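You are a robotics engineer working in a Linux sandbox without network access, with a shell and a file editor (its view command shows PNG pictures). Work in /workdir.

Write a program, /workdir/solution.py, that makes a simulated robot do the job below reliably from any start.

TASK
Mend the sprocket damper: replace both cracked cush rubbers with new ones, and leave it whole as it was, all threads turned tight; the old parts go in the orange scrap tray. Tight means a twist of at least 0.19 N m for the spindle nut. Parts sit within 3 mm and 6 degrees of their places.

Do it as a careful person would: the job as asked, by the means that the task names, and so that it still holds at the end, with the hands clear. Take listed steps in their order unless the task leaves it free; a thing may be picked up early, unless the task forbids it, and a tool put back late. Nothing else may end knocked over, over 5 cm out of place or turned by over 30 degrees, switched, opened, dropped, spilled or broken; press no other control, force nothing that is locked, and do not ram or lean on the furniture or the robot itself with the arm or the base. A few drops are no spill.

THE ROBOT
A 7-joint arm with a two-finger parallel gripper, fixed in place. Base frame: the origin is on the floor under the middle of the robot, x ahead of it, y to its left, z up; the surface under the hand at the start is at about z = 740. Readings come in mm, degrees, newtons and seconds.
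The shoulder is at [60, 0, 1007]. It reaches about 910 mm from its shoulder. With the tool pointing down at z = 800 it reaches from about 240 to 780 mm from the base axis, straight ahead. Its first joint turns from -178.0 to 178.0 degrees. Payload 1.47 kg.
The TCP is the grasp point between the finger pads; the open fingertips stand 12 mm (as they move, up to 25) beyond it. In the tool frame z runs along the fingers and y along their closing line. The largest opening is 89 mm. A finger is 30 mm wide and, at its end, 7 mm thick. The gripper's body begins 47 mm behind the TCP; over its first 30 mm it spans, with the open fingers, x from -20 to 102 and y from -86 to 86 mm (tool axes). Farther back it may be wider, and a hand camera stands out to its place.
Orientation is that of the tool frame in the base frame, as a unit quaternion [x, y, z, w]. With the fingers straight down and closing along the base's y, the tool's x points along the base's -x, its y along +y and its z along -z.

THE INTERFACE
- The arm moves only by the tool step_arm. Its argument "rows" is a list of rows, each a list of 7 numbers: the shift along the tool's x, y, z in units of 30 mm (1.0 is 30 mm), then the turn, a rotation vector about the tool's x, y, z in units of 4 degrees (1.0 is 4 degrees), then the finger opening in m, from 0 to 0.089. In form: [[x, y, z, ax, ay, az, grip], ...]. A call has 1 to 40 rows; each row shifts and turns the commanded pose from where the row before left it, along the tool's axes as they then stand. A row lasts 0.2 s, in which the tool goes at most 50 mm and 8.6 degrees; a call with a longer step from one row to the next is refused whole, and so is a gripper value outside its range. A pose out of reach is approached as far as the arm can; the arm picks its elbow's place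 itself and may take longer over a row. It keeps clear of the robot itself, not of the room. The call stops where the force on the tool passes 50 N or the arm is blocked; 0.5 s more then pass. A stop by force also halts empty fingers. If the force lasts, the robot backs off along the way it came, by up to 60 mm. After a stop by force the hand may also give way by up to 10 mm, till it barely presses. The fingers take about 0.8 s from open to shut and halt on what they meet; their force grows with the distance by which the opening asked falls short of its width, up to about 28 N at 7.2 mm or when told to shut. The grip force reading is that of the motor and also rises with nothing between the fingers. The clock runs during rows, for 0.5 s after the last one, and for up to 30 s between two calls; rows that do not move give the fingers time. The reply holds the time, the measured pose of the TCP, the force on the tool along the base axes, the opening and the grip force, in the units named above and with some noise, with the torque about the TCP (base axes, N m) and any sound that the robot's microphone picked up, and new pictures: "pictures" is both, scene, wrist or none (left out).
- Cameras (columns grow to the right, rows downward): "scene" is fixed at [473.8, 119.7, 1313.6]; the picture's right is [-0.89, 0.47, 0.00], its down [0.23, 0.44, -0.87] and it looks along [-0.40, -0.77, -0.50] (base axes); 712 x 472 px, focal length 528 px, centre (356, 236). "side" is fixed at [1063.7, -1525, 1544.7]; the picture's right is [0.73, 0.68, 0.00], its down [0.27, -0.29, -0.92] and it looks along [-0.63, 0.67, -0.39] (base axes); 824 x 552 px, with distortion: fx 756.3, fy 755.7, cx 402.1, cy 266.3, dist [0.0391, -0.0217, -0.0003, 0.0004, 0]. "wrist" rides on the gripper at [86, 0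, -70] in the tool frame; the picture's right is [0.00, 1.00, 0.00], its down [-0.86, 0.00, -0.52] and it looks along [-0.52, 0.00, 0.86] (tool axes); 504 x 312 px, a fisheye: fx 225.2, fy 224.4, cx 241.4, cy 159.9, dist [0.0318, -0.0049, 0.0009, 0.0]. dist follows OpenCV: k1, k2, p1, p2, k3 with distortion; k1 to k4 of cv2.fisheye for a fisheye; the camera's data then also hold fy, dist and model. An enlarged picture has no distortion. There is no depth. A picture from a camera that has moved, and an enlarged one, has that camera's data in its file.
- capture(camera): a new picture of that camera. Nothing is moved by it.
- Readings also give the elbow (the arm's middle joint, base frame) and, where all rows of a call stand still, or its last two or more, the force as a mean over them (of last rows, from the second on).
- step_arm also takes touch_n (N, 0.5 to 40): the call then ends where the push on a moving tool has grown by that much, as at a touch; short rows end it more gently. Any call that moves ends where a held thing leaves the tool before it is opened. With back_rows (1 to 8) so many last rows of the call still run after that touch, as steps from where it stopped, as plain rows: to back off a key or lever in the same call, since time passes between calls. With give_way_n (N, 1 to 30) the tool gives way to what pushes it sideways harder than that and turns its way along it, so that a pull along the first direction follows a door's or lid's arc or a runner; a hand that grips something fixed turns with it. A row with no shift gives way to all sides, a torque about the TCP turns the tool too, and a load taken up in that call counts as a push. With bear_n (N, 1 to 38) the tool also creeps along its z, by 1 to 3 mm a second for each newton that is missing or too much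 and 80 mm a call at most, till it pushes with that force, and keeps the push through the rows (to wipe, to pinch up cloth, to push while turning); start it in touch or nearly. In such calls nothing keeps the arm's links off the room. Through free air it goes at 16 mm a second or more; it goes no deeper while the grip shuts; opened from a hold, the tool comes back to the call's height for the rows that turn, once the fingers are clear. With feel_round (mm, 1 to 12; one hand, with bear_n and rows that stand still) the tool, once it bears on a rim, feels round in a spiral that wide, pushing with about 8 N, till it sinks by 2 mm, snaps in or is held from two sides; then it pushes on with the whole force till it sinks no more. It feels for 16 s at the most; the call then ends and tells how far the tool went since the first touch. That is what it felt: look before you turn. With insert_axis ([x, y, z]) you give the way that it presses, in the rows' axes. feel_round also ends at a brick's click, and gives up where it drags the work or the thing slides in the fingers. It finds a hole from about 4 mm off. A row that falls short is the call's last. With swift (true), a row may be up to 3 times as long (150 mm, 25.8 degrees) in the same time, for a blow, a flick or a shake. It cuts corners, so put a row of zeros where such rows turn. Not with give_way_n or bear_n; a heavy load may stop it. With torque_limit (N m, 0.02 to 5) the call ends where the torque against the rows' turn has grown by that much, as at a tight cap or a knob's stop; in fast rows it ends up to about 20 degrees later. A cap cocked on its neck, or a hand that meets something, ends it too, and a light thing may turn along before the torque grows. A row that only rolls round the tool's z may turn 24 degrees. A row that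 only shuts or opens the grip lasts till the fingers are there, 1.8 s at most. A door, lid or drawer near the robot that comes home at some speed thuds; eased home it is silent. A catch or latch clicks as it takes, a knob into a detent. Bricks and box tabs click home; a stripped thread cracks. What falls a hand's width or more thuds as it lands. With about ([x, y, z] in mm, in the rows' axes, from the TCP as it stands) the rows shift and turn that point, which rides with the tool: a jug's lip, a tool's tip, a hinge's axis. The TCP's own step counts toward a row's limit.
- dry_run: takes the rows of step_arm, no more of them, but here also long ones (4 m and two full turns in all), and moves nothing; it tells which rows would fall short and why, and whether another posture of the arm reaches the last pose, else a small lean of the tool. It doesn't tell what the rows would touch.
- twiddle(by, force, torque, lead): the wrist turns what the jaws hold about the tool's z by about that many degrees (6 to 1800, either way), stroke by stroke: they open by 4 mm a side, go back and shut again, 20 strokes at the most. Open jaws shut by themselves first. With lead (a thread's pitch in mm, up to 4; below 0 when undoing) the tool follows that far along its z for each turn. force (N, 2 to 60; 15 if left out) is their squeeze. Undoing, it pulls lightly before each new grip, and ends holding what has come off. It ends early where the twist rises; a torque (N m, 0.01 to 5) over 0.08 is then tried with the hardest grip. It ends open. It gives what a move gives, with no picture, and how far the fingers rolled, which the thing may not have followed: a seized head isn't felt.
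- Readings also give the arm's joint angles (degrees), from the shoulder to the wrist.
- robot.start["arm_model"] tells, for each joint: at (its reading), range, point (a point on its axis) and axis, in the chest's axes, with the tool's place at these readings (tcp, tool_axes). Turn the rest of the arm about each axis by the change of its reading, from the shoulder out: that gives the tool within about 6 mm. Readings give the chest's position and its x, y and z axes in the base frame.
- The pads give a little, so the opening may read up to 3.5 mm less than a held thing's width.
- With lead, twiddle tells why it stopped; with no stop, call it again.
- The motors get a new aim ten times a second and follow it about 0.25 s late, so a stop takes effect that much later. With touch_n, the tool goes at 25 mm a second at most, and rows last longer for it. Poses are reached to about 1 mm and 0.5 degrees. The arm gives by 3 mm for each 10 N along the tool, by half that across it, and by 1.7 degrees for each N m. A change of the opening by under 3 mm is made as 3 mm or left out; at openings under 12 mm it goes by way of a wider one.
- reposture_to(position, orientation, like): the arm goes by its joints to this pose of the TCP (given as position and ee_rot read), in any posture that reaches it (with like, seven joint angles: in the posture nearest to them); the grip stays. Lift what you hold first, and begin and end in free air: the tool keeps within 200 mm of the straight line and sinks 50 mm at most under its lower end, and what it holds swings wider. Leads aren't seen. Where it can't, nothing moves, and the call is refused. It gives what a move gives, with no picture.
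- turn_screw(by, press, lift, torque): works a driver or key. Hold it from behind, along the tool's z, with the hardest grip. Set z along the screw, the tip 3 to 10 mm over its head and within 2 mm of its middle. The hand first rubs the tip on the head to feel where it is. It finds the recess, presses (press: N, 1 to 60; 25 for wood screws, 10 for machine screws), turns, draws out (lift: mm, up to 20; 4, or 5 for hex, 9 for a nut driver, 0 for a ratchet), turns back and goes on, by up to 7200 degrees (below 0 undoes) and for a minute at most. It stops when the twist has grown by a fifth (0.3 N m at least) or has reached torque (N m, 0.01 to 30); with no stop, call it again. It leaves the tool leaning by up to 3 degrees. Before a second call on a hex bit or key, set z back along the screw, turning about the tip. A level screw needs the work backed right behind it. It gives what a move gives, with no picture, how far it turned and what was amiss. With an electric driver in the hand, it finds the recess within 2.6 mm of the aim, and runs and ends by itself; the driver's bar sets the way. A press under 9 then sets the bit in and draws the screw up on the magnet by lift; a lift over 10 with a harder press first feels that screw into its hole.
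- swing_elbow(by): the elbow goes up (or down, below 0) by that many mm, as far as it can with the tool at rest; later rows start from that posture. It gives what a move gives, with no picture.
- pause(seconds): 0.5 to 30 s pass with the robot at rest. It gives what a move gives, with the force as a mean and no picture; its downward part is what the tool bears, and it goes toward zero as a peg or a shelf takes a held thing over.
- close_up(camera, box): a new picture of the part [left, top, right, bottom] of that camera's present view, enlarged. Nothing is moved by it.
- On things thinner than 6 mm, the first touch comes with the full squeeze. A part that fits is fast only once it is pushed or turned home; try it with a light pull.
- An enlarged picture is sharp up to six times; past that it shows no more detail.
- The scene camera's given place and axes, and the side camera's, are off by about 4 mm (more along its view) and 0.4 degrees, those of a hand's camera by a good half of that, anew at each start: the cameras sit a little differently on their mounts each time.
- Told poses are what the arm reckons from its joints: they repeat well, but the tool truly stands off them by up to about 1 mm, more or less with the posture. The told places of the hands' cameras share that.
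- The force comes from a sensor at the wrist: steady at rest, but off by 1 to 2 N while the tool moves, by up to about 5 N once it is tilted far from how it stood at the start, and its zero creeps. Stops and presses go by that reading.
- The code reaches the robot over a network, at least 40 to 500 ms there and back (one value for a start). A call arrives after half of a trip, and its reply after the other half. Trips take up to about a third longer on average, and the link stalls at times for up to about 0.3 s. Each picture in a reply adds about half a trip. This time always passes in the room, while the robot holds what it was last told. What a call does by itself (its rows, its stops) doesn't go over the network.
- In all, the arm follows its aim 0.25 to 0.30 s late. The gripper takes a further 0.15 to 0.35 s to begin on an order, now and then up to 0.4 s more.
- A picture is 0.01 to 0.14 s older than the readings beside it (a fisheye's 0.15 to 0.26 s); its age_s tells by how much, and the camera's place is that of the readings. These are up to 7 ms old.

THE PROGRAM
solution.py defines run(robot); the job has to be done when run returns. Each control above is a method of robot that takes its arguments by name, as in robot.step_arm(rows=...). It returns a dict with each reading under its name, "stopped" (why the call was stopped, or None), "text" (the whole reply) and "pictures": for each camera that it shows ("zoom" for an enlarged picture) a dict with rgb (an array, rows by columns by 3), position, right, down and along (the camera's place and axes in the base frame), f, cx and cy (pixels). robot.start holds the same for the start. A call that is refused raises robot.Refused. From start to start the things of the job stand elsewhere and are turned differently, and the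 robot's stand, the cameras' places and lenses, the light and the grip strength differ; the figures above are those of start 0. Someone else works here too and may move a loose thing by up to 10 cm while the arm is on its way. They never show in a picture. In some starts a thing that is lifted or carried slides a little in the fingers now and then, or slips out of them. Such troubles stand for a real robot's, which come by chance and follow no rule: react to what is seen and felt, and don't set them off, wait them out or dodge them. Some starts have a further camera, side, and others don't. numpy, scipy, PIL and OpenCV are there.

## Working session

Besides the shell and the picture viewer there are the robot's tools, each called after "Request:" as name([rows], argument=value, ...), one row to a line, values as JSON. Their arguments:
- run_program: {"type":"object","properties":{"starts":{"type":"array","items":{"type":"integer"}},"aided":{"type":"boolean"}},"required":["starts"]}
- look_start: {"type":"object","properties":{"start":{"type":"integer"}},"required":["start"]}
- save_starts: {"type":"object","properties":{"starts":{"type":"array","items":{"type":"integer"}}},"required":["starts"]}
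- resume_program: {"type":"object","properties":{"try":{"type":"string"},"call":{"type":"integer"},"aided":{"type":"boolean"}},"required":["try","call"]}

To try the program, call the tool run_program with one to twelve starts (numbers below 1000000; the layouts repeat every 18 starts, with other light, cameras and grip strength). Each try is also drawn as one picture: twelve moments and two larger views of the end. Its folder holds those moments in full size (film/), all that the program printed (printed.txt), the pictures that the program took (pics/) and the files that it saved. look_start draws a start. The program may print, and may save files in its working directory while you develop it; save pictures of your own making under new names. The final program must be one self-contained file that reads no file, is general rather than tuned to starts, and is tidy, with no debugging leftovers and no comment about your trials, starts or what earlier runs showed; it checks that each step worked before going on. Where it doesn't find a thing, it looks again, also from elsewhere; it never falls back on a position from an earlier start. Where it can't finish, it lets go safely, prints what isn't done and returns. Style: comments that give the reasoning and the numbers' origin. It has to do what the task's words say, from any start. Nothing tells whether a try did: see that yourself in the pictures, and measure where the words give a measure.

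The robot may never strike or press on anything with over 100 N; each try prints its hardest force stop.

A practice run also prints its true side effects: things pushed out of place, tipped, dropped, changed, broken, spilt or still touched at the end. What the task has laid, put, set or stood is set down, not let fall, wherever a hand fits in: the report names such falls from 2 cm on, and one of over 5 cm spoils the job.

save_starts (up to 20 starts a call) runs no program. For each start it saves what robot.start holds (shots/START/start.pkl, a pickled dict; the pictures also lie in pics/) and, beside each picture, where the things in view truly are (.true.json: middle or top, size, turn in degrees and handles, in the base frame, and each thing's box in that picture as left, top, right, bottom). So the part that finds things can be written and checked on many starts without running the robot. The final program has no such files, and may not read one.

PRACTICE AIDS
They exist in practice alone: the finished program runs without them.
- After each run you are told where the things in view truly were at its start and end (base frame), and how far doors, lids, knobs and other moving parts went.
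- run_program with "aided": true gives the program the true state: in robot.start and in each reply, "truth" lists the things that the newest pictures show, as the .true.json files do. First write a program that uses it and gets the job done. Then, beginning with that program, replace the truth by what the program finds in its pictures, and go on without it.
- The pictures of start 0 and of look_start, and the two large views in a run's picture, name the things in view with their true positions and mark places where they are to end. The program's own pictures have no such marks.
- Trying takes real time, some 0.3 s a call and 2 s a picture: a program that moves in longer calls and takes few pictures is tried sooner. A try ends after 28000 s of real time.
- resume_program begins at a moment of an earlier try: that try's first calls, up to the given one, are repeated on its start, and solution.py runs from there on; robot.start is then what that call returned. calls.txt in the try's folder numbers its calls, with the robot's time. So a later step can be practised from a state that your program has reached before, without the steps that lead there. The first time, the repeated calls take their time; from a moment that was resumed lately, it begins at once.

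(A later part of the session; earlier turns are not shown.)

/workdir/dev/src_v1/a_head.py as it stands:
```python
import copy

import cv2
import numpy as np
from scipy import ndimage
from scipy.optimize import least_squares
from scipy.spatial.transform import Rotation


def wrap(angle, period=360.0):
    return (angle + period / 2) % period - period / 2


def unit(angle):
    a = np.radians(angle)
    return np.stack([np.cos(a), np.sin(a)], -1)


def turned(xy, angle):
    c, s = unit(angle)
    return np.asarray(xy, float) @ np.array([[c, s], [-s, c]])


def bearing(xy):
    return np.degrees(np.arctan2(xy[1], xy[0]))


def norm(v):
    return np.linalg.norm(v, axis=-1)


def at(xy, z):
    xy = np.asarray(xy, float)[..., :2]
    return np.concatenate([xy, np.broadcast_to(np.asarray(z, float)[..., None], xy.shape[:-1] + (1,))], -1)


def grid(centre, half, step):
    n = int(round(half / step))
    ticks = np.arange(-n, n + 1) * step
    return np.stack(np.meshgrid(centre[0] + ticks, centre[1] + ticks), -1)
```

```bash
cd /workdir && wc -l src/*.py && cat src/a_head.py src/b_vision.py src/c_models.py
```

```text
   82 src/a_head.py
  262 src/b_vision.py
  157 src/c_models.py
  210 src/d_arm.py
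   67 src/e_eye.py
  138 src/f_bench.py
   76 src/g_hand.py
  205 src/h_scout.py
  318 src/i_job.py
 1515 total
"""Mend the sprocket damper.

The nut, the washer, the spacer and the sprocket carrier come off the spindle and are parked on free
bench. The two cracked cush rubbers go into the scrap tray, the new ones are pressed into their cups,
and the stack goes back in reverse order, the nut being turned until the wrist feels the twist.

Parts are found by laying models of their edges over pictures from the hand's camera. Every grip is
checked by the finger gap, every placing by eye, and every fit by feeling the part's height. A part
that slips or is moved is searched for, in whatever attitude it has come to rest, and taken up again.

Units are mm, degrees and newtons, in the base frame. A pose is (x, y, z, yaw), z being the underside.
"""
import copy
from contextlib import suppress
from dataclasses import dataclass
from itertools import product

import cv2
import numpy as np
from scipy import ndimage
from scipy.spatial.transform import Rotation

UP = np.array([0.0, 0.0, 1.0])
LEVEL = np.zeros(3)


class Trouble(Exception):
    """A step went wrong, but can be tried again."""


class GiveUp(Exception):
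    """The job cannot be finished."""


# ------------------------------------------------------------------------------------------------
# Geometry

def wrap(angle, period=360.0):
    return (angle + period / 2) % period - period / 2


def unit(angle):
    a = np.radians(angle)
    return np.stack([np.cos(a), np.sin(a)], -1)


def turned(xy, angle):
    c, s = unit(angle)
    return np.asarray(xy, float) @ np.array([[c, s], [-s, c]])


def spun(vector):
    return Rotation.from_rotvec(vector, degrees=True).as_matrix()


def norm(v):
    return np.linalg.norm(v, axis=-1)


def at(xy, z):
    """The points xy, put at the height z."""
    xy = np.asarray(xy, float)[..., :2]
    return np.concatenate([xy, np.broadcast_to(np.asarray(z, float)[..., None], xy.shape[:-1] + (1,))], -1)


def grid(centre, half, step):
    n = int(round(half / step))
    ticks = np.arange(-n, n + 1) * step
    return np.stack(np.meshgrid(centre[0] + ticks, centre[1] + ticks), -1)


def yaw_and_lean(rotation):
    """Split a rotation into a turn about the vertical and, after it, a lean (a level rotation vector)."""
    _, _, z, w = Rotation.from_matrix(rotation).as_quat()
    yaw = wrap(2 * np.degrees(np.arctan2(z, w)))
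    return yaw, Rotation.from_matrix(rotation @ spun(-yaw * UP)).as_rotvec(degrees=True)


def off_oblong(xy, pose, length, width):
    """Distance from the outline of an oblong, below zero inside it."""
    q = abs(turned(xy - pose[:2], -pose[3])) - [length / 2, width / 2]
    return norm(np.maximum(q, 0)) + np.minimum(q.max(-1), 0)


# ------------------------------------------------------------------------------------------------
# Finding edge models in pictures. The steel parts mirror their surroundings, so their colour says
# little; the direction of their edges holds in any light.

class View:
    """A picture with its camera. mount corrects the told camera: three shifts, then three turns."""

    def __init__(self, picture, mount=(0, 0, 0, 0, 0, 0)):
        self.picture = picture
        self.rgb = np.asarray(picture['rgb'], np.float32)
        axes = np.array([picture[k] for k in ('right', 'down', 'along')], float).T
        self.origin = np.asarray(picture['position'], float) + axes @ mount[:3]
        self.axes = axes @ spun(mount[3:])

    def project(self, points):
        """Pixels of points, by OpenCV's fisheye or pinhole model."""
        p = self.picture
        x, y, z = np.moveaxis((points - self.origin) @ self.axes, -1, 0)
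        k = p.get('dist')
        if p.get('model') == 'fisheye':
            r = np.hypot(x, y) + 1e-9
            t = np.arctan2(r, z)
            s = t * np.polyval([*k[3::-1], 1], t * t) / r
            u, v = x * s, y * s
        else:
            # The limits keep points far outside the picture from folding back into it.
            z = np.maximum(z, 1e-3)
            u, v = np.clip(x / z, -2, 2), np.clip(y / z, -2, 2)
            if k is not None:
                r2 = np.minimum(u * u + v * v, 1)
                s = 1 + r2 * (k[0] + r2 * (k[1] + r2 * k[4]))
                u, v = (u * s + 2 * k[2] * u * v + k[3] * (r2 + 2 * u * u),
                        v * s + 2 * k[3] * u * v + k[2] * (r2 + 2 * v * v))
        return np.stack([p['f'] * u + p['cx'], p.get('fy', p['f']) * v + p['cy']], -1)

    def sample(self, points):
        """The colours at points, and which of the points lie within the picture."""
        uv = self.project(points).astype(np.float32)
        h, w = self.rgb.shape[:2]
        seen = (uv[..., 0] > 1) & (uv[..., 0] < w - 2) & (uv[..., 1] > 1) & (uv[..., 1] < h - 2)
        flat = uv.reshape(uv.shape[0], -1, 2)
        rgb = cv2.remap(self.rgb, flat, None, cv2.INTER_CUBIC, borderMode=cv2.BORDER_REPLICATE)
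        return np.clip(rgb, 0, 255).reshape(uv.shape[:-1] + (3,)), seen

    def masked(self, test):
        """The same view, bright where the colour passes the test and black elsewhere."""
        view = copy.copy(self)
        view.rgb = np.repeat(test(self.rgb)[..., None] * np.float32(200), 3, -1)
        return view

    def rays(self, points):
        return (points - self.origin) @ self.axes

    def drop(self, rays, z):
        """Where rays, given in the camera's axes, meet the height z."""
        rays = rays @ self.axes.T
        return self.origin[:2] + rays[..., :2] * ((z - self.origin[2]) / rays[..., 2])[..., None]


# The model of an upright thing is a table of points on its level edges: x, y, z, the outward normal
# (x, y), and the side: +1 shows only where the normal faces the camera, -1 where it faces away, 0 always.

def circle(radius, z, centre=(0, 0), count=36, side=0):
    normals = unit(np.arange(count) * 360 / count)
    return np.column_stack([at(centre + radius * normals, z), normals, np.full(count, side)])


def polygon(sides, across, z, count):
    """count points a side, kept off the corners, where the edge has no clear direction."""
    along = np.tile((np.arange(count) + 0.5) / count - 0.5, sides) * 0.85 * across * np.tan(np.pi / sides)
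    normals = unit(np.repeat(np.arange(sides), count) * 360 / sides)
    xy = normals * across / 2 + turned(normals, 90) * along[:, None]
    return np.column_stack([at(xy, z), normals, np.zeros(len(xy))])


def oblong(length, width, z, side):
    sides = zip(unit(90.0 * np.arange(4)), [length, width] * 2, [width, length] * 2)
    return np.array([[*(n * across / 2 + turned(n, 90) * t * along), z, *n, side]
                     for n, across, along in sides for t in np.linspace(-0.4, 0.4, 12)])


def placed(model, pose):
    return at(turned(model[:, :2], pose[3]), model[:, 2]) + pose[:3], turned(model[:, 3:5], pose[3])


def shown(model, pose, view):
    points, normals = placed(model, pose)
    return model[:, 5] * np.sum((view.origin - points)[:, :2] * normals, 1) >= 0


def edge_field(view, xy, z, step):
    """The edges on a level plane, as complex numbers of twice their direction, so that dark on light
    equals light on dark. Their size saturates at a contrast of 3 %, well over a camera's grain."""
    rgb, seen = view.sample(at(xy, z))
    image = cv2.GaussianBlur(np.log(rgb + 25), (0, 0), 0.8)
    gy, gx = np.gradient(image, axis=(0, 1))
    field = ((gx + 1j * gy) ** 2).sum(-1) / ((gx * gx + gy * gy).sum(-1) + 0.03 ** 2)
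    return ndimage.gaussian_filter(field * seen, 0.5).astype(np.complex64)


def match(view, templates, centre, half, step):
    """Score templates (points, normals) at every shift of grid(centre, half, step).
    1 means a clear edge in the right direction at every point; clutter averages 0.
    A handful of points could match by chance, so it cannot score in full."""
    n = int(round(half / step))
    every = np.vstack([points for points, _ in templates])
    pad = int(abs(every[:, :2] - centre[:2]).max() / step) + 2
    xy = grid(centre, (n + pad) * step, step)
    fields = {z: edge_field(view, xy, z, step) for z in set(every[:, 2])}
    scores = []
    for points, normals in templates:
        cells = np.round((points[:, :2] - centre[:2]) / step).astype(int) + pad
        turns = ((normals @ [1, -1j]) ** 2).astype(np.complex64)
        total = np.zeros((2 * n + 1, 2 * n + 1), np.complex64)
        for (i, j), turn, z in zip(cells.tolist(), turns, points[:, 2]):
            total += fields[z][j:j + 2 * n + 1, i:i + 2 * n + 1] * turn
        scores.append(total.real / max(len(points), 24))
    return np.array(scores)


def peaks(score, apart, count):
    found = np.argwhere(score == ndimage.maximum_filter(score, int(apart)))
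    return [tuple(cell) for cell in found[np.argsort(-score[tuple(found.T)])[:count]]]


def sightings(view, model, centre, z, half, step, yaws=(0,), count=5):
    """The best few (pose, score) of a model that stands at the height z, within half of centre."""
    poses = [np.array([*centre[:2], z, yaw]) for yaw in yaws]
    scores = match(view, [placed(model[shown(model, pose, view)], pose) for pose in poses], centre, half, step)
    xy, score, best = grid(centre, half, step), scores.max(0), scores.argmax(0)
    return [(np.array([*xy[cell], z, yaws[best[cell]]]), score[cell]) for cell in peaks(score, 20 / step, count)]


def search(view, model, centre, z, half, step, yaws=(0,)):
    return sightings(view, model, centre, z, half, step, yaws, 1)[0]


def edge_shifts(view, points, across, along, reach):
    """How far across from each point the picture's edge lies, and a weight for its contrast."""
    offsets = np.linspace(-reach - 0.3, reach + 0.3, 2 * int(reach * 10) + 7)
    rgb, seen = view.sample(points[:, None, None] + across[:, None, None] * offsets[:, None, None]
                            + along[:, None, None] * np.linspace(-0.6, 0.6, 5)[:, None])
    profile = rgb.mean(2)
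    slope = norm(ndimage.gaussian_filter1d(profile, 2, axis=1, order=1, mode='nearest'))
    # Prefer the nearer of two edges, climb to its crest, and lay a parabola through that.
    rows, last = np.arange(len(points)), len(offsets) - 2
    k = np.argmax(slope * np.exp(-0.5 * (offsets / reach) ** 2), 1).clip(1, last)
    for _ in range(3):
        k = (k + (slope[rows, k + 1] > slope[rows, k]) - (slope[rows, k - 1] > slope[rows, k])).clip(1, last)
    a, b, c = slope[rows, k - 1], slope[rows, k], slope[rows, k + 1]
    crest = (0.5 * (a - c) / np.minimum(a - 2 * b + c, -1e-6)).clip(-1, 1)
    contrast = (b / (profile.mean((1, 2)) + 25) / 0.03).clip(0, 1)
    return offsets[k] + (offsets[1] - offsets[0]) * crest, contrast * seen.all((1, 2)) * (b >= np.maximum(a, c))


def edges(view, model, pose, reach):
    points, normals = placed(model, pose)
    shift, weight = edge_shifts(view, points, at(normals, 0), at(turned(normals, 90), 0), reach)
    return shift, weight * shown(model, pose, view)


def robust_step(slopes, misses, weights, stiffness, pull=0.0, scale=1.0):
    """Least squares that ever more ignore what doesn't fit (shadows, highlights, neighbours).
    stiffness draws each unknown toward pull, which settles those that the edges leave open."""
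    step = np.zeros(slopes.shape[1])
    for share in (1.0, 0.5, 0.3, 0.2, 0.2):
        w = weights / (1 + ((misses - slopes @ step) / (share * scale)) ** 2)
        step = np.linalg.solve(slopes.T @ (slopes * w[:, None]) + np.diag(stiffness),
                               slopes.T @ (w * misses) + stiffness * pull)
    return step


def pose_slopes(model, pose):
    """How far each edge point moves along its normal with the pose's x, y and yaw."""
    points, normals = placed(model, pose)
    lever = np.radians(turned(points[:, :2] - pose[:2], 90))
    return np.column_stack([normals, np.sum(lever * normals, 1)])


def refined(view, model, pose, reaches=(1.5, 0.8)):
    pose = np.array(pose, float)
    for reach in reaches:
        misses, weights = edges(view, model, pose, reach)
        pose[[0, 1, 3]] += robust_step(pose_slopes(model, pose), misses, weights, np.array([0.05, 0.05, 0.002]))
    return pose


class Solid:
    """The edges of a part about its middle, for finding it in any attitude from several views.
    Each point has a tangent and the normals of the two faces that meet there."""

    def __init__(self, *groups):
        self.points, self.tangents, self.left, self.right, self.rounded = map(np.concatenate, zip(*groups))

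    @staticmethod
    def rim(model, end=1, outer=False, rounded=False):
        """An edge of the upper (end=1) or the lower face; an outer one also shows from the side."""
        face = np.tile(end * UP, (len(model), 1))
        return (model[:, :3] * [1, 1, end], at(turned(model[:, 3:5], 90), 0), face,
                at(model[:, 3:5], 0) if outer else face, np.full(len(model), rounded))

    @staticmethod
    def wall(across, height, sides=24):
        """The upright edges of a prism; with many sides it stands for a round wall."""
        angles = np.repeat((np.arange(sides) + 0.5) * 360 / sides, 3)
        points = at(unit(angles) * across / 2 / np.cos(np.pi / sides), np.tile([-1, 0, 1], sides) * height / 3)
        return (points, np.tile(UP, (len(angles), 1)), at(unit(angles - 180 / sides), 0),
                at(unit(angles + 180 / sides), 0), np.full(len(angles), sides > 6))

    def depth(self, rotation):
        """How far the lowest point lies below the middle."""
        return -(self.points @ rotation[2]).min()

    def contour(self, view, middle, rotation, shading=False):
        """The visible points, their tangents, and the direction across them in the picture. A rounded
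        edge is sharp only where it is the outline, but elsewhere its shading runs the same way."""
        points, tangents = middle + self.points @ rotation.T, self.tangents @ rotation.T
        rays = (points - view.origin) / norm(points - view.origin)[:, None]
        left, right = (np.sum(faces @ rotation.T * rays, 1) < 0 for faces in (self.left, self.right))
        across = np.cross(tangents, rays)
        seen = np.where(self.rounded & (not shading), left != right, left | right) & (norm(across) > 0.35)
        return points[seen], tangents[seen], across[seen] / norm(across[seen])[:, None]

    def template(self, view, middle, rotation, z):
        """The contour as the camera throws it on the height z; points that crowd together count once."""
        points, tangents, _ = self.contour(view, middle, rotation, shading=True)
        here, ahead = view.drop(view.rays(points), z), view.drop(view.rays(points + 0.1 * tangents), z)
        keep = ~np.tril(norm(here[:, None] - here) < 1.5, -1).any(1)
        return at(here[keep], z), turned((ahead - here) / norm(ahead - here)[:, None], 90)[keep]

    def scores(self, views, middles, rotations, half, step):
        """match() over several views. The worst counts half, as something may stand in its way."""
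        z = np.mean(middles, 0)[2]
        each = np.array([match(view, [self.template(view, m, r, z) for m, r in zip(middles, rotations)],
                               middles[0], half, step) for view in views])
        return (each.sum(0) - 0.5 * each.min(0)) / (len(views) - 0.5)

    def sightings(self, views, rotations, centre, floor, half):
        """The best two (score, middle, rotation) of the part lying on a floor, within half of centre."""
        middles = [at(centre, floor + self.depth(rotation)) for rotation in rotations]
        scores = self.scores(views, middles, rotations, half, 1.2)
        xy, score, best = grid(centre, half, 1.2), scores.max(0), scores.argmax(0)
        return [(score[cell], at(xy[cell], middles[best[cell]][2]), rotations[best[cell]])
                for cell in peaks(score, 15, 2)]

    def refined(self, views, middle, rotation):
        """Fit place and attitude to the edges of all views: (score, middle, rotation).
        The larger the part, the farther a rough attitude puts its edges off."""
        for reach in np.geomspace(max(norm(self.points).max() / 18, 2), 1, 6):
            slopes, misses, weights = [], [], []
            for view in views:
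                points, tangents, across = self.contour(view, middle, rotation)
                shift, weight = edge_shifts(view, points, across, tangents, reach)
                slopes.append(np.column_stack([across, np.radians(np.cross(points - middle, across))]))
                misses.append(shift)
                weights.append(weight)
            step = robust_step(np.vstack(slopes), np.concatenate(misses), np.concatenate(weights),
                               np.array([0.05] * 3 + [0.02] * 3), scale=reach)
            middle, rotation = middle + step[:3], spun(step[3:]) @ rotation
        return self.scores(views, [middle], [rotation], 0, 0.5).item(), middle, rotation


# ------------------------------------------------------------------------------------------------
# The damper and its parts. Outlines are measured in enlarged pictures, heights by touch, and widths
# between the fingers. Heights count from the bench, those within a model from the part's underside.

PLATE_SIDE, PLATE_TOP = 170, 9
HUB_RADIUS, HUB_TOP = 74, 66
SPINDLE_RADIUS, SPINDLE_TOP = 8, 166.6
CUP_RING, CUP_TOP = 44, 77
FIFTHS = 72.0 * np.arange(5)
DISC_TOP, BOSS_RADIUS = 31, 25
TRAY_SIZE, TRAY_TOP, TRAY_FLOOR = (128, 108), 30, 4
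PITCH = 1.5

PLATE_RIMS = polygon(4, PLATE_SIDE, 4, count=16)
TIP_RIM = circle(4.3, 0, count=24)
# The tray is orange all over, so its outline is the far rim and the near foot.
TRAY_OUTLINE = np.vstack([oblong(130, 110, TRAY_TOP, -1), oblong(*TRAY_SIZE, 1, 1)])
# Five holes and the boss. The five bolt heads stand over the pins, and so over the cups.
HOLE_RIMS = np.vstack([circle(8.3, 30, 48.8 * unit(a + 36), 14) for a in FIFTHS])
DISC_RIMS = np.vstack([HOLE_RIMS, circle(23.9, 52), circle(18.8, 52)])
BOLT_RIMS = np.vstack([circle(6.9, 34, CUP_RING * unit(a), 8) for a in FIFTHS])


def ring(outer, bore, wall, rounded=False):
    return Solid(wall, *[Solid.rim(bore, end) for end in (1, -1)],
                 *[Solid.rim(outer, end, True, rounded) for end in (1, -1)])


def attitudes(tilts, yaws=(0,)):
    """Rotations about 15 degrees apart at each tilt; at 90 degrees the part lies on a flat."""
    return [spun(at(unit(way), 0) * tilt) @ spun((yaw if tilt < 90 else way + 30) * UP)
            for tilt in tilts for yaw in (yaws if tilt < 90 else yaws[:1])
            for way in np.arange(0, 360 if tilt < 90 else 180, 15 / max(np.sin(np.radians(tilt)), 1 / 24))]


@dataclass(eq=False)
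class Kind:
    rims: np.ndarray    # its edges when it stands upright
    solid: Solid        # its edges in any attitude
    attitudes: list     # the attitudes to search after a fall
    radius: float
    height: float
    width: float        # the finger gap on it
    opening: float      # the gap with which the fingers go round it
    tips: float         # the fingertips' height over its underside, as low as its seat leaves room
    seat: float         # the height of its underside when it is fitted
    mouth: float        # that height where it first meets the spindle or the cup
    entered: float      # below that height it has gone on
    push: float         # the force with which it is felt into place
    feeler: float = 21  # the gap with which the fingers touch its top, astride the spindle
    period: float = 0   # the turn after which it looks the same, if it isn't round
    flats: float = 0    # the turn from one pair of gripping faces to the next

    @property
    def yaws(self):
        return np.arange(0, self.period or 1, 4.0)


TILTS = (0, 22, 45, 68, 90)
# The spindle's end is plain, so the nut slides 12 mm down it before its thread begins.
NUT = Kind(np.vstack([polygon(6, 23.9, 15, count=6), circle(7.8, 15, count=24)]),
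           ring(polygon(6, 23.9, 7.5, count=4), circle(7.8, 7.5, count=16), Solid.wall(23.9, 15, 6)),
           attitudes(TILTS, (0, 20, 40)), radius=14, height=15, width=24, opening=40, tips=2.5,
           seat=146, mouth=SPINDLE_TOP, entered=160, push=8, period=60, flats=60)
THREAD_START = 155
WASHER = Kind(np.vstack([circle(17.75, 4), circle(8.3, 4, count=24)]),
              ring(circle(17.75, 2), circle(8.3, 2, count=18), Solid.wall(35.5, 4)),
              attitudes(TILTS[:-1]), radius=18, height=4, width=35, opening=50, tips=0.3,
              seat=142, mouth=SPINDLE_TOP, entered=150, push=6)
SPACER = Kind(np.vstack([circle(12.6, 16), circle(8.3, 16, count=30)]),
              ring(circle(12.6, 8, count=28), circle(8.3, 8, count=18), Solid.wall(25.2, 16)),
              attitudes(TILTS), radius=13, height=16, width=25.5, opening=40, tips=3,
              seat=126, mouth=SPINDLE_TOP, entered=135, push=6)
# The carrier is held by its boss, which grips like a ten-sided prism; its bore begins 22 mm over its pins' ends.
CARRIER = Kind(np.vstack([DISC_RIMS, BOLT_RIMS]),
               Solid(Solid.rim(np.vstack([HOLE_RIMS, BOLT_RIMS, circle(18.8, 52)]) - [0, 0, 26, 0, 0, 0]),
                     Solid.rim(circle(23.9, 26), outer=True),
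                     Solid.rim(np.vstack([circle(CUP_RING, 26, count=5), circle(72, 0, count=10)]), end=-1)),
               attitudes(range(0, 60, 14), range(0, 72, 8)), radius=74, height=52, width=48.5, opening=70, tips=36,
               seat=74, mouth=SPINDLE_TOP - 22, entered=83, push=10, feeler=30, period=72, flats=36)
# A rubber gives by 3.5 mm in the grip, and is held above its cup's rim.
RUBBER = Kind(np.vstack([circle(15, 23.3), circle(7, 26, count=18), circle(15, 0, side=1)]),
              ring(circle(14.5, 11.5, count=32), circle(7, 13, count=16), Solid.wall(30, 21), rounded=True),
              attitudes(TILTS), radius=15, height=26, width=26.5, opening=42, tips=14,
              seat=HUB_TOP, mouth=CUP_TOP, entered=73, push=15, feeler=0)


class Part:
    """place is one of: hub (on the spindle or in a cup), home (fitted there and checked), bench (parked),
    tray, hand, lost, loose (found upright on the bench) and astray (found anywhere or anyhow else)."""

    def __init__(self, name, kind, pose, place, worn=False):
        self.name, self.kind, self.place, self.worn = name, kind, place, worn
        self.pose, self.lean = np.array(pose, float), LEVEL
        self.seat = self.pose.copy() if place == 'hub' else None

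    @property
    def middle(self):
        return self.pose[:3] + self.kind.height / 2 * UP

    @property
    def rotation(self):
        return spun(self.lean) @ spun(self.pose[3] * UP)

    def seen_at(self, pose, lean=LEVEL):
        """A picture gives the yaw only up to the part's symmetry, so take the one nearest to the last."""
        yaw = self.pose[3] + wrap(pose[3] - self.pose[3], self.kind.period) if self.kind.period else 0
        self.pose, self.lean = np.array([*pose[:3], yaw]), lean


def tint(rgb):
    """Red against green and yellow against blue, apart from brightness."""
    r, g, b = np.moveaxis(rgb + 6, -1, 0)
    return np.stack([r - g, (r + g) / 2 - b], -1) / (r + g + b)[..., None] * 3


def yellow(rgb):
    t = tint(rgb)
    return (t[..., 1] > 0.55) & (t[..., 0] > 0) & (t[..., 0] < 0.55 * t[..., 1])


def orange(rgb):
    t = tint(rgb)
    return (t[..., 0] > 0.6) & (t[..., 1] > 0.5)


def ring_colours(view, pose, radii, height):
    xy = pose[:2] + np.multiply.outer(np.asarray(radii, float), unit(np.arange(0, 360, 4)))
    return view.sample(at(xy, pose[2] + height))[0].reshape(-1, 3)


def damper_guesses(view, bench):
    """(pose, score) of the sprocket at each place within reach where a yellow plate seems to ring a hub."""
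    xy = grid((0, 0), 850, 5)
    rgb, seen = view.sample(at(xy, bench))
    r = norm(grid((0, 0), 160, 5))
    plate = ((r > 70) & (r < 105)) - 0.5 * ((r > 125) & (r < 160))
    score = cv2.filter2D((yellow(rgb) & seen).astype(np.float32), -1, plate.astype(np.float32))
    score *= (norm(xy) < 780) & (norm(xy) > 250)
    return [search(view, CARRIER.rims, xy[cell], bench + CARRIER.seat, 60, 1.5, CARRIER.yaws)
            for cell in peaks(score, 17, 4) if score[cell] > 20]


def tray_in(view, centre, bench, half):
    """(pose, score) of the orange patch of the tray's size; the outline tells it from an orange rag."""
    xy = grid(centre, half, 3)
    rgb, seen = view.sample(at(xy, bench + 25))
    mask = (orange(rgb) & seen).astype(np.float32)
    share = cv2.blur(mask, (35, 35)) - cv2.blur(mask, (71, 71))
    if share.max() < 0.25:
        return None, 0
    guess = xy[np.unravel_index(share.argmax(), share.shape)]
    view = view.masked(orange)
    pose, score = search(view, TRAY_OUTLINE, guess, bench, 36, 2, np.arange(0, 180, 3.0))
    return refined(view, TRAY_OUTLINE, pose, (3, 2)), score
```

```bash
cd /workdir && cat src/d_arm.py src/e_eye.py src/f_bench.py
```

```text
# ------------------------------------------------------------------------------------------------
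# The arm. The tool's attitude is a heading (where its x axis, the camera's side, points) and a lean.

SHOULDER = np.array([60.0, 0.0, 1007.0])
# From the arm's model: the wrist lies 250 mm behind the TCP. Its distance from the shoulder and the
# last joint's roll are kept somewhat inside their limits.
WRIST_LENGTH = 250
FOLD, STRETCH = 200, 705
ROLL_LIMIT = 165
GIVE = 0.7  # mm by which the TCP stays behind its aim for each newton that it pushes down
DOWNWARD = np.diag([1.0, -1.0, -1.0])


def finger_reach(gap):
    """How far the fingertips stand beyond the TCP; they swing forward as they shut (measured by touch)."""
    return np.interp(gap, [0, 12, 24, 30, 36, 45, 56, 70, 89],
                     [24.1, 24.9, 24.9, 24.8, 24.5, 23.3, 21.8, 18.6, 12.2])


def hand_points(gap):
    """Points on the outside of the hand in tool axes: fingers, their links, body and camera."""
    g, tips = gap / 2, finger_reach(gap)
    side = [(x, g + out, z) for x in (-15, 0, 15) for out, z in ((0, tips), (7, tips), (14, 12), (21, -12))]
    side += [(0, g + 35, -27), (0, g + 47, -42)]
    side += [(x, y, -47) for x in (-25, 0, 25) for y in (0, 17, 35, 52)]
    side += [(x, 13, -62) for x in (72, 89, 106)] + [(50, 0, -95), (-58, 20, -78)]
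    return np.vstack([side, np.array(side) * [1, -1, 1]])


def attitude(heading, lean=LEVEL):
    return spun(lean) @ spun(heading * UP) @ DOWNWARD


def heading_and_lean(rotation):
    return yaw_and_lean(rotation @ DOWNWARD)


def azimuth(position):
    x, y = position[:2] - SHOULDER[:2]
    return np.degrees(np.arctan2(y, x))


def stretch(position, lean):
    return norm(position + WRIST_LENGTH * spun(lean) @ UP - SHOULDER)


def reaching_lean(position, lean=LEVEL):
    """The lean, with as much outward lean added as it takes to reach a far place."""
    outward = at(unit(azimuth(position) - 90), 0)
    for extra in range(36):
        if stretch(position, lean + extra * outward) <= STRETCH:
            return lean + extra * outward
    raise Trouble('the place is out of reach')


class Arm:
    """Moves to poses in the base frame. Rows count from the commanded pose, which is tracked as the aim."""

    def __init__(self, robot):
        self.robot = robot
        self.opening = min(robot.start['finger_gap'], 89)
        self.holding = False
        self.read(robot.start)
        self.take_over_pose()

    def read(self, reply):
        self.position = np.array(reply['position'], float)
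        self.rotation = Rotation.from_quat(reply['ee_rot']).as_matrix()
        self.heading, _ = heading_and_lean(self.rotation)
        self.force = np.array(reply['ft_force'], float)
        self.gap = reply['finger_gap']
        self.roll = reply['joint angles'][6]
        self.elbow = reply['elbow']
        self.stopped = reply['stopped'] or ''

    def take_over_pose(self, share=1.0):
        """Bring the tracked aim to the measured pose; a small share follows drift but not noise."""
        if share == 1.0:
            self.aim, self.aim_rotation = self.position, self.rotation
        else:
            self.aim = self.aim + share * (self.position - self.aim)
            miss = Rotation.from_matrix(self.rotation @ self.aim_rotation.T).as_rotvec(degrees=True)
            self.aim_rotation = spun(share * miss) @ self.aim_rotation

    def roll_at(self, position, heading):
        """The last joint's angle there: it makes up for the first joint's turn, and turns the tool."""
        return wrap(self.roll + wrap(azimuth(position) - azimuth(self.position)) - (heading - self.heading))

    def turn_to(self, position, heading):
        """The turn to that heading, the way round that doesn't cross the last joint's stop."""
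        return self.roll + wrap(azimuth(position) - azimuth(self.position)) - self.roll_at(position, heading)

    def reaches(self, position, heading, lean):
        """A sideways lean takes up some of the last joint's range, at most about its own size."""
        sideways = abs(lean[:2] @ unit(azimuth(position)))
        return (abs(self.roll_at(position, heading)) <= ROLL_LIMIT - sideways
                and FOLD <= stretch(position, lean) <= STRETCH + 2)

    def send(self, rows, **options):
        rows = [[*map(float, row), self.opening / 1000] for row in rows]
        self.read(self.robot.step_arm(rows=rows, **options))
        if self.holding and (self.gap < 10 or 'left the tool' in self.stopped):
            self.holding = False
            self.take_over_pose()
            raise Trouble('it slipped out of the fingers')

    def rows_to(self, position, heading, lean, step):
        """A straight line in rows of at most step mm and 8 degrees."""
        first_heading, first_lean = heading_and_lean(self.aim_rotation)
        turn = wrap(heading - first_heading)
        turn += 360 * np.round((self.turn_to(position, heading) - turn) / 360)
        count = int(max(norm(position - self.aim) / step, (abs(turn) + norm(lean - first_lean)) / 8)) + 1
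        rows, before = [], self.aim_rotation
        for k in range(1, count + 1):
            after = attitude(first_heading + turn * k / count, first_lean + (lean - first_lean) * k / count)
            rows.append([*(before.T @ (position - self.aim) / count / 30),
                         *(Rotation.from_matrix(before.T @ after).as_rotvec(degrees=True) / 4)])
            before = after
        return rows

    def move(self, position, heading=None, lean=LEVEL, step=30, touch=None, rest=0):
        """Go there, then rest for so many rows. With touch (N), stop at a contact and return True."""
        position = np.array(position, float)
        if heading is None:
            heading = heading_and_lean(self.aim_rotation)[0]
        lean = reaching_lean(position, lean)
        rows = self.rows_to(position, heading, lean, step) + [np.zeros(6)] * rest
        for k in range(0, len(rows), 40):
            self.send(rows[k:k + 40], **({'touch_n': touch} if touch else {}))
            if self.stopped:
                break
        if touch and 'as much as was asked' in self.stopped:
            way = (position - self.aim) / norm(position - self.aim)
            self.aim = self.aim + way * ((self.position - self.aim) @ way)
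            return True
        self.aim, self.aim_rotation = position, attitude(heading, lean)
        # A row that falls short ends the call without a stop, so the arrival has to be checked.
        miss = norm(self.position - position)
        if self.stopped or miss > 12 or abs(wrap(self.heading - heading)) > 4:
            self.take_over_pose()
            raise Trouble(self.stopped or 'the arm fell short of its aim')
        if not touch:
            self.take_over_pose(1.0 if miss > 1.5 else 0.4)
        return False

    def cross(self, position, heading, lean):
        """A move through free air. A lean can make the elbow sag toward the work, so it is put up again."""
        self.move(position, heading, lean, step=25)
        if self.elbow[2] < SHOULDER[2] + 80:
            self.read(self.robot.swing_elbow(by=150))

    def settle(self, position, heading, lean, step=10):
        """Move, and correct until the place is reached to better than the arm's usual millimetre."""
        for _ in range(3):
            self.move(position, heading, lean, step, rest=1)
            if norm((self.position - position)[:2]) < 0.6 and abs(self.position[2] - position[2]) < 1:
                break

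    def rise(self, z, step=20, touch=None):
        lean = heading_and_lean(self.aim_rotation)[1]
        if self.position[2] < z - 1 and self.move(at(self.aim, z), lean=lean, step=step, touch=touch):
            raise Trouble('the hand is caught under something')

    def jaws(self, opening):
        self.opening = opening
        self.holding = self.holding and opening == 0
        self.send([np.zeros(6)])

    def feel_height(self, xy, expected, margin):
        """The height at which the fingertips meet something; -inf if they don't, to margin below expected."""
        reach = finger_reach(self.opening)
        self.move(at(xy, expected + reach + margin), step=5, touch=3)
        if not self.move(at(xy, expected + reach - margin), step=1.5, touch=2):
            return -np.inf
        return self.position[2] - reach

    def feel_in(self, push, spiral):
        """Bear down and feel round until the held part sinks in."""
        self.send([np.zeros(6)] * 10, bear_n=push, feel_round=spiral)
        self.take_over_pose()
        self.aim = self.aim - GIVE * max(self.force[2], 0) * UP

    def press(self, force):
        """From a touch, push down with that force and come back. The steps are a little less than the
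        missing force calls for, and yield sideways, so that the push is straight and never overshoots."""
        start = self.aim
        for _ in range(10):
            missing = force - self.force[2]
            if missing < 2:
                break
            target = self.aim + [*(0.25 * self.force[:2]), -min(6, 0.8 * GIVE * missing)]
            self.send(self.rows_to(target, *heading_and_lean(self.aim_rotation), 3))
            self.aim = target
            if self.stopped:
                self.take_over_pose()
                break
        self.move(start + 4 * UP, step=6)

    def twiddle(self, turn, torque, calls):
        """Turn a nut (on, if turn is over 0) by up to calls times turn, until something stops it."""
        self.holding = False
        for _ in range(calls):
            self.read(self.robot.twiddle(by=turn, lead=PITCH if turn > 0 else -PITCH, torque=torque))
            self.take_over_pose()
            self.holding = 'still held' in self.stopped
            self.opening = 0 if self.holding else self.gap
            if self.stopped:
                break


# ------------------------------------------------------------------------------------------------
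# The hand's camera

class Eye:
    def __init__(self, robot, arm):
        self.robot, self.arm = robot, arm
        self.lens = robot.start['pictures']['wrist']
        self.mount = np.zeros(6)
        first = View(self.lens)
        self.place = arm.rotation.T @ (first.origin - arm.position)
        self.axes = arm.rotation.T @ first.axes

    def wide(self):
        return View(self.robot.capture(camera='wrist')['pictures']['wrist'], self.mount)

    def close(self, point, radius):
        """An enlarged picture of a level disc. A box under 80 px would show no more detail."""
        right, down, along = (self.arm.rotation @ self.axes).T
        origin = self.arm.position + self.arm.rotation @ self.place
        view = View({**self.lens, 'position': origin, 'right': right, 'down': down, 'along': along}, self.mount)
        uv = view.project(point + at(radius * unit(np.arange(0, 360, 30)), 0))
        half = np.clip(np.ptp(uv, axis=0).max() / 2, 40, 130)
        middle = np.clip((uv.min(0) + uv.max(0)) / 2, half, np.array(view.rgb.shape[1::-1]) - half)
        box = [float(v) for v in (*(middle - half), *(middle + half))]
        return View(self.robot.close_up(camera='wrist', box=box)['pictures']['zoom'], self.mount)

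    def calibrate(self, targets):
        """Find how the camera truly sits, with the poses of targets (model, rough pose, pictures).

        It is off by some millimetres, more than the parts' play on the spindle. That error turns with
        the hand while the targets stand still, so pictures from several headings, of targets at
        different heights, separate the two."""
        poses = np.array([pose for _, pose, _ in targets], float)
        # The mount's shifts are a few mm and its turns a few tenths of a degree; the poses are free.
        stiffness = np.concatenate([[0.05] * 3, [3.0] * 3, np.full(3 * len(targets), 1e-3)])
        for sweep, reach in enumerate((1.0, 1.5, 1.0, 0.7)):
            slopes, misses, weights = [], [], []
            for k, (model, _, pictures) in enumerate(targets):
                for picture in pictures:
                    view, seen = View(picture, self.mount), poses[k]
                    if sweep == 0:
                        # At first each picture shows the target at a place of its own.
                        seen, _ = search(view, model, seen[:2], seen[2], 10, 0.5, [seen[3]])
                    shift, weight = edges(view, model, seen, reach)
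                    points, normals = placed(model, seen)
                    rays = view.rays(points + at(normals, 0) * shift[:, None])
                    points, normals = placed(model, poses[k])
                    mounts = self.mount + np.vstack([np.zeros(6), 0.01 * np.eye(6)])
                    miss = np.array([np.sum((View(picture, mount).drop(rays, points[:, 2]) - points[:, :2])
                                            * normals, 1) for mount in mounts])
                    slope = np.zeros((len(points), len(stiffness)))
                    slope[:, :6] = (miss[0] - miss[1:]).T / 0.01
                    slope[:, 6 + 3 * k:9 + 3 * k] = pose_slopes(model, poses[k])
                    slopes.append(slope)
                    misses.append(miss[0])
                    weights.append(weight)
            slopes, misses, weights = np.vstack(slopes), np.concatenate(misses), np.concatenate(weights)
            step = robust_step(slopes, misses, weights, stiffness, np.pad(-self.mount, (0, 3 * len(targets))))
            self.mount = self.mount + step[:6]
            poses[:, [0, 1, 3]] += step[6:].reshape(-1, 3)
        # Edges are found to about 0.1 mm, so a far greater rest means that the models lie on other edges.
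        if np.median(abs(misses - slopes @ step)[weights > 0.5]) > 0.35:
            self.mount = np.zeros(6)
            raise Trouble('the views of the damper do not agree')
        return poses


# ------------------------------------------------------------------------------------------------
# A map of the bench: where it is bare, what stands on it, and where there is room

class Bench:
    CELL = 4

    def __init__(self, views, plate, hub):
        self.plate, self.hub, self.z = plate, hub, plate[2]
        self.tray, self.parts, self.uneven = None, [], []
        self.xy = grid(hub, 480, self.CELL)
        plans = [view.sample(at(self.xy, self.z)) for view in views]
        # The bench's colour is the one that prevails just outside the plate's corners.
        near = (norm(self.xy - hub) > 125) & (norm(self.xy - hub) < 170)
        tints = np.vstack([tint(rgb)[near & seen] for rgb, seen in plans])
        self.tint = np.median(tints, 0)
        for _ in range(4):
            self.tint = np.median(tints[norm(tints - self.tint) < 0.1], 0)
        self.bare = np.any([self.is_bare(cv2.blur(rgb, (3, 3))) & seen for rgb, seen in plans], 0)
        self.outline()

    def is_bare(self, rgb):
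        return norm(tint(rgb) - self.tint) < 0.085

    def others(self, part):
        return [p for p in self.parts if p is not part and p.place not in ('hand', 'lost')]

    def outline(self):
        """Find the usable top round the damper: what is bare, or lies under a known thing.
        What bites into it is taken for something tall, as the leaflet is; past its edge is free air."""
        top = self.bare | (off_oblong(self.xy, self.plate, PLATE_SIDE, PLATE_SIDE) < 8)
        if self.tray is not None:
            top |= off_oblong(self.xy, self.tray, *TRAY_SIZE) < 9
        for part in self.others(None):
            top |= norm(self.xy - part.pose[:2]) < part.kind.radius + 8
        labels, _ = ndimage.label(ndimage.binary_closing(ndimage.binary_opening(top), iterations=2))
        top = labels == labels[len(top) // 2, len(top) // 2]
        corners = cv2.convexHull(np.argwhere(top)[:, ::-1].astype(np.int32))
        hull = cv2.fillConvexPoly(np.zeros(top.shape, np.uint8), corners, 1)
        distance = ndimage.distance_transform_edt
        self.inside = self.CELL * (distance(top) - distance(~top))
        self.before_wall = self.inside + 1.2 * self.CELL * distance(hull == 0)

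    def lookup(self, table, xy):
        cells = (xy - self.xy[0, 0]) / self.CELL
        return ndimage.map_coordinates(table, cells[:, ::-1].T, order=1, mode='nearest')

    def clearance(self, points, part, floor=-np.inf):
        """Distance of points from the known things other than part, below zero inside one.
        Things that don't rise above floor are left out."""
        xy, z = points[:, :2], points[:, 2]
        solids = [(off_oblong(xy, self.plate, PLATE_SIDE, PLATE_SIDE), self.z + PLATE_TOP),
                  (norm(xy - self.hub) - HUB_RADIUS, self.z + HUB_TOP),
                  (norm(xy - self.hub) - SPINDLE_RADIUS, self.z + SPINDLE_TOP),
                  (abs(off_oblong(xy, self.tray, *TRAY_SIZE)) - 2, self.z + TRAY_TOP)]
        for other in self.others(part):
            kind, beside, foot = other.kind, norm(xy - other.pose[:2]), other.pose[2]
            solids.append((beside - min(kind.radius, BOSS_RADIUS), foot + kind.height))
            if kind is CARRIER:
                solids.append((beside - kind.radius, foot + DISC_TOP))
        return np.min([np.where((beside > 0) & (z > top), np.hypot(beside, z - top), np.maximum(beside, z - top))
                       for beside, top in solids if top > floor] + [np.full(len(z), 99)], 0)

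    def room(self, position, rotation, part, floor=-np.inf):
        """The least clearance of the hand, opened for part. The leaflet leans back by over 30 degrees,
        which lets the wrist, 65 mm in radius, stand some 70 mm past its foot."""
        points = position + hand_points(part.kind.opening) @ rotation.T
        wall = 0.87 * self.lookup(self.before_wall, points[:, :2]) + 0.5 * (points[:, 2] - self.z) + 6
        wrist = self.lookup(self.inside, (position - WRIST_LENGTH * rotation[:, 2])[None, :2]) + 70
        return min(wall.min(), wrist.min(), self.clearance(points, part, floor).min())

    def floors(self, part):
        """(middle, radius, height) of each raised level on which a fallen part can come to rest."""
        floors = [(self.hub, 110, self.z + PLATE_TOP), (self.tray[:2], 70, self.z + TRAY_FLOOR),
                  (self.hub, HUB_RADIUS, self.z + HUB_TOP), (self.hub, 10, self.z + THREAD_START)]
        for other in self.others(part):
            floors.append((other.pose[:2], BOSS_RADIUS, other.pose[2] + other.kind.height))
            if other.kind is CARRIER:
                floors.append((other.pose[:2], CARRIER.radius, other.pose[2] + DISC_TOP))
            elif other.kind is RUBBER and other.seat is not None and part.kind is CARRIER:
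                floors.append((self.hub, 30, other.pose[2] + RUBBER.height))
        return floors

    def fits(self, part, middle, rotation):
        """Whether a part could lie there; what is seen inside a known thing is an edge of that thing."""
        points = middle + 0.8 * part.kind.solid.points @ rotation.T
        return np.percentile(self.clearance(points, part), 25) > -2.5

    def place(self, part, middle, rotation):
        """Enter a part that has been found. The small ones look the same upside down."""
        yaw, lean = yaw_and_lean(rotation if rotation[2, 2] > 0 else rotation @ DOWNWARD)
        part.seen_at([*(middle - part.kind.height / 2 * UP), yaw], lean)
        if off_oblong(middle[:2], self.tray, *TRAY_SIZE) < -8 and middle[2] < self.z + TRAY_TOP:
            part.place = 'tray' if part.worn else 'astray'
        elif abs(part.pose[2] - self.z) < 3 and norm(lean) < 6:
            part.place, part.lean, part.pose[2] = 'loose', LEVEL, self.z
        else:
            part.place = 'astray'

    def scrap_place(self, part):
        """A place in the tray with room for the fingers, from its walls and from what lies there."""
        spots = self.tray[:2] + turned(list(product((-32, -26, 26, 32), range(-20, 21, 10))), self.tray[3])
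        taken = [p.pose[:2] for p in self.others(part) if p.place == 'tray'] + self.uneven
        return max(spots, key=lambda spot: min([norm(spot - xy) for xy in taken] + [52])
                   - 0.3 * norm(spot - self.tray[:2]) - 0.3 * max(norm(spot - SHOULDER[:2]) - STRETCH, 0))

    def parking(self, part):
        """A free place for a part, with room for the open fingers, near the hub and within easy reach."""
        xy = self.xy
        taken = [(p.pose[:2], p.kind.radius + 15 * (p.kind is CARRIER))
                 for p in self.others(part) if p.place in ('bench', 'loose')]
        # The carrier needs the widest place, so that is kept free while the small parts are parked.
        taken += [(self.parking(p), CARRIER.radius + 15) for p in self.others(part)
                  if p.kind is CARRIER and p.place == 'hub']
        beside = np.min([off_oblong(xy, self.tray, *TRAY_SIZE), norm(xy - self.hub) - HUB_RADIUS]
                        + [norm(xy - spot) - radius for spot, radius in taken], 0)
        plate = off_oblong(xy, self.plate, PLATE_SIDE, PLATE_SIDE)
        if part.kind is CARRIER:
            # It stands on its pins, so its disc may overhang the low plate and the bench's edge.
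            slack = np.min([beside - 82, plate - 55, self.inside - 55, self.before_wall - 50], 0)
            score = np.minimum(slack, 30)
        else:
            slack = np.min([beside - 30, plate - 25, self.inside - 28], 0)
            score = np.minimum(slack, 25) + 0.15 * np.minimum(self.inside, 110)
        far = norm(xy - SHOULDER[:2])
        score += 3 * np.minimum(slack, 0) - 0.03 * norm(xy - self.hub) - 0.2 * np.maximum(far - 660, 0)
        score -= sum(40 * (norm(xy - spot) < 35) for spot in self.uneven)
        score[(slack < -4) | (far > STRETCH - 10) | (norm(xy) < 300)] = -np.inf
        if score.max() == -np.inf:
            raise GiveUp(f'there is no free place for the {part.name}')
        return xy[np.unravel_index(score.argmax(), score.shape)]

    def stands(self, near):
        """Places to search from, in rings round near, as far as they lie over the bench and within reach."""
        spots = near + np.vstack([(0, 0), 130 * unit(np.arange(0, 360, 60)), 260 * unit(np.arange(15, 360, 30))])
        return spots[(self.lookup(self.inside, spots) > -30) & (norm(spots) > 290)
                     & (norm(spots - SHOULDER[:2]) < STRETCH + 50)]
```

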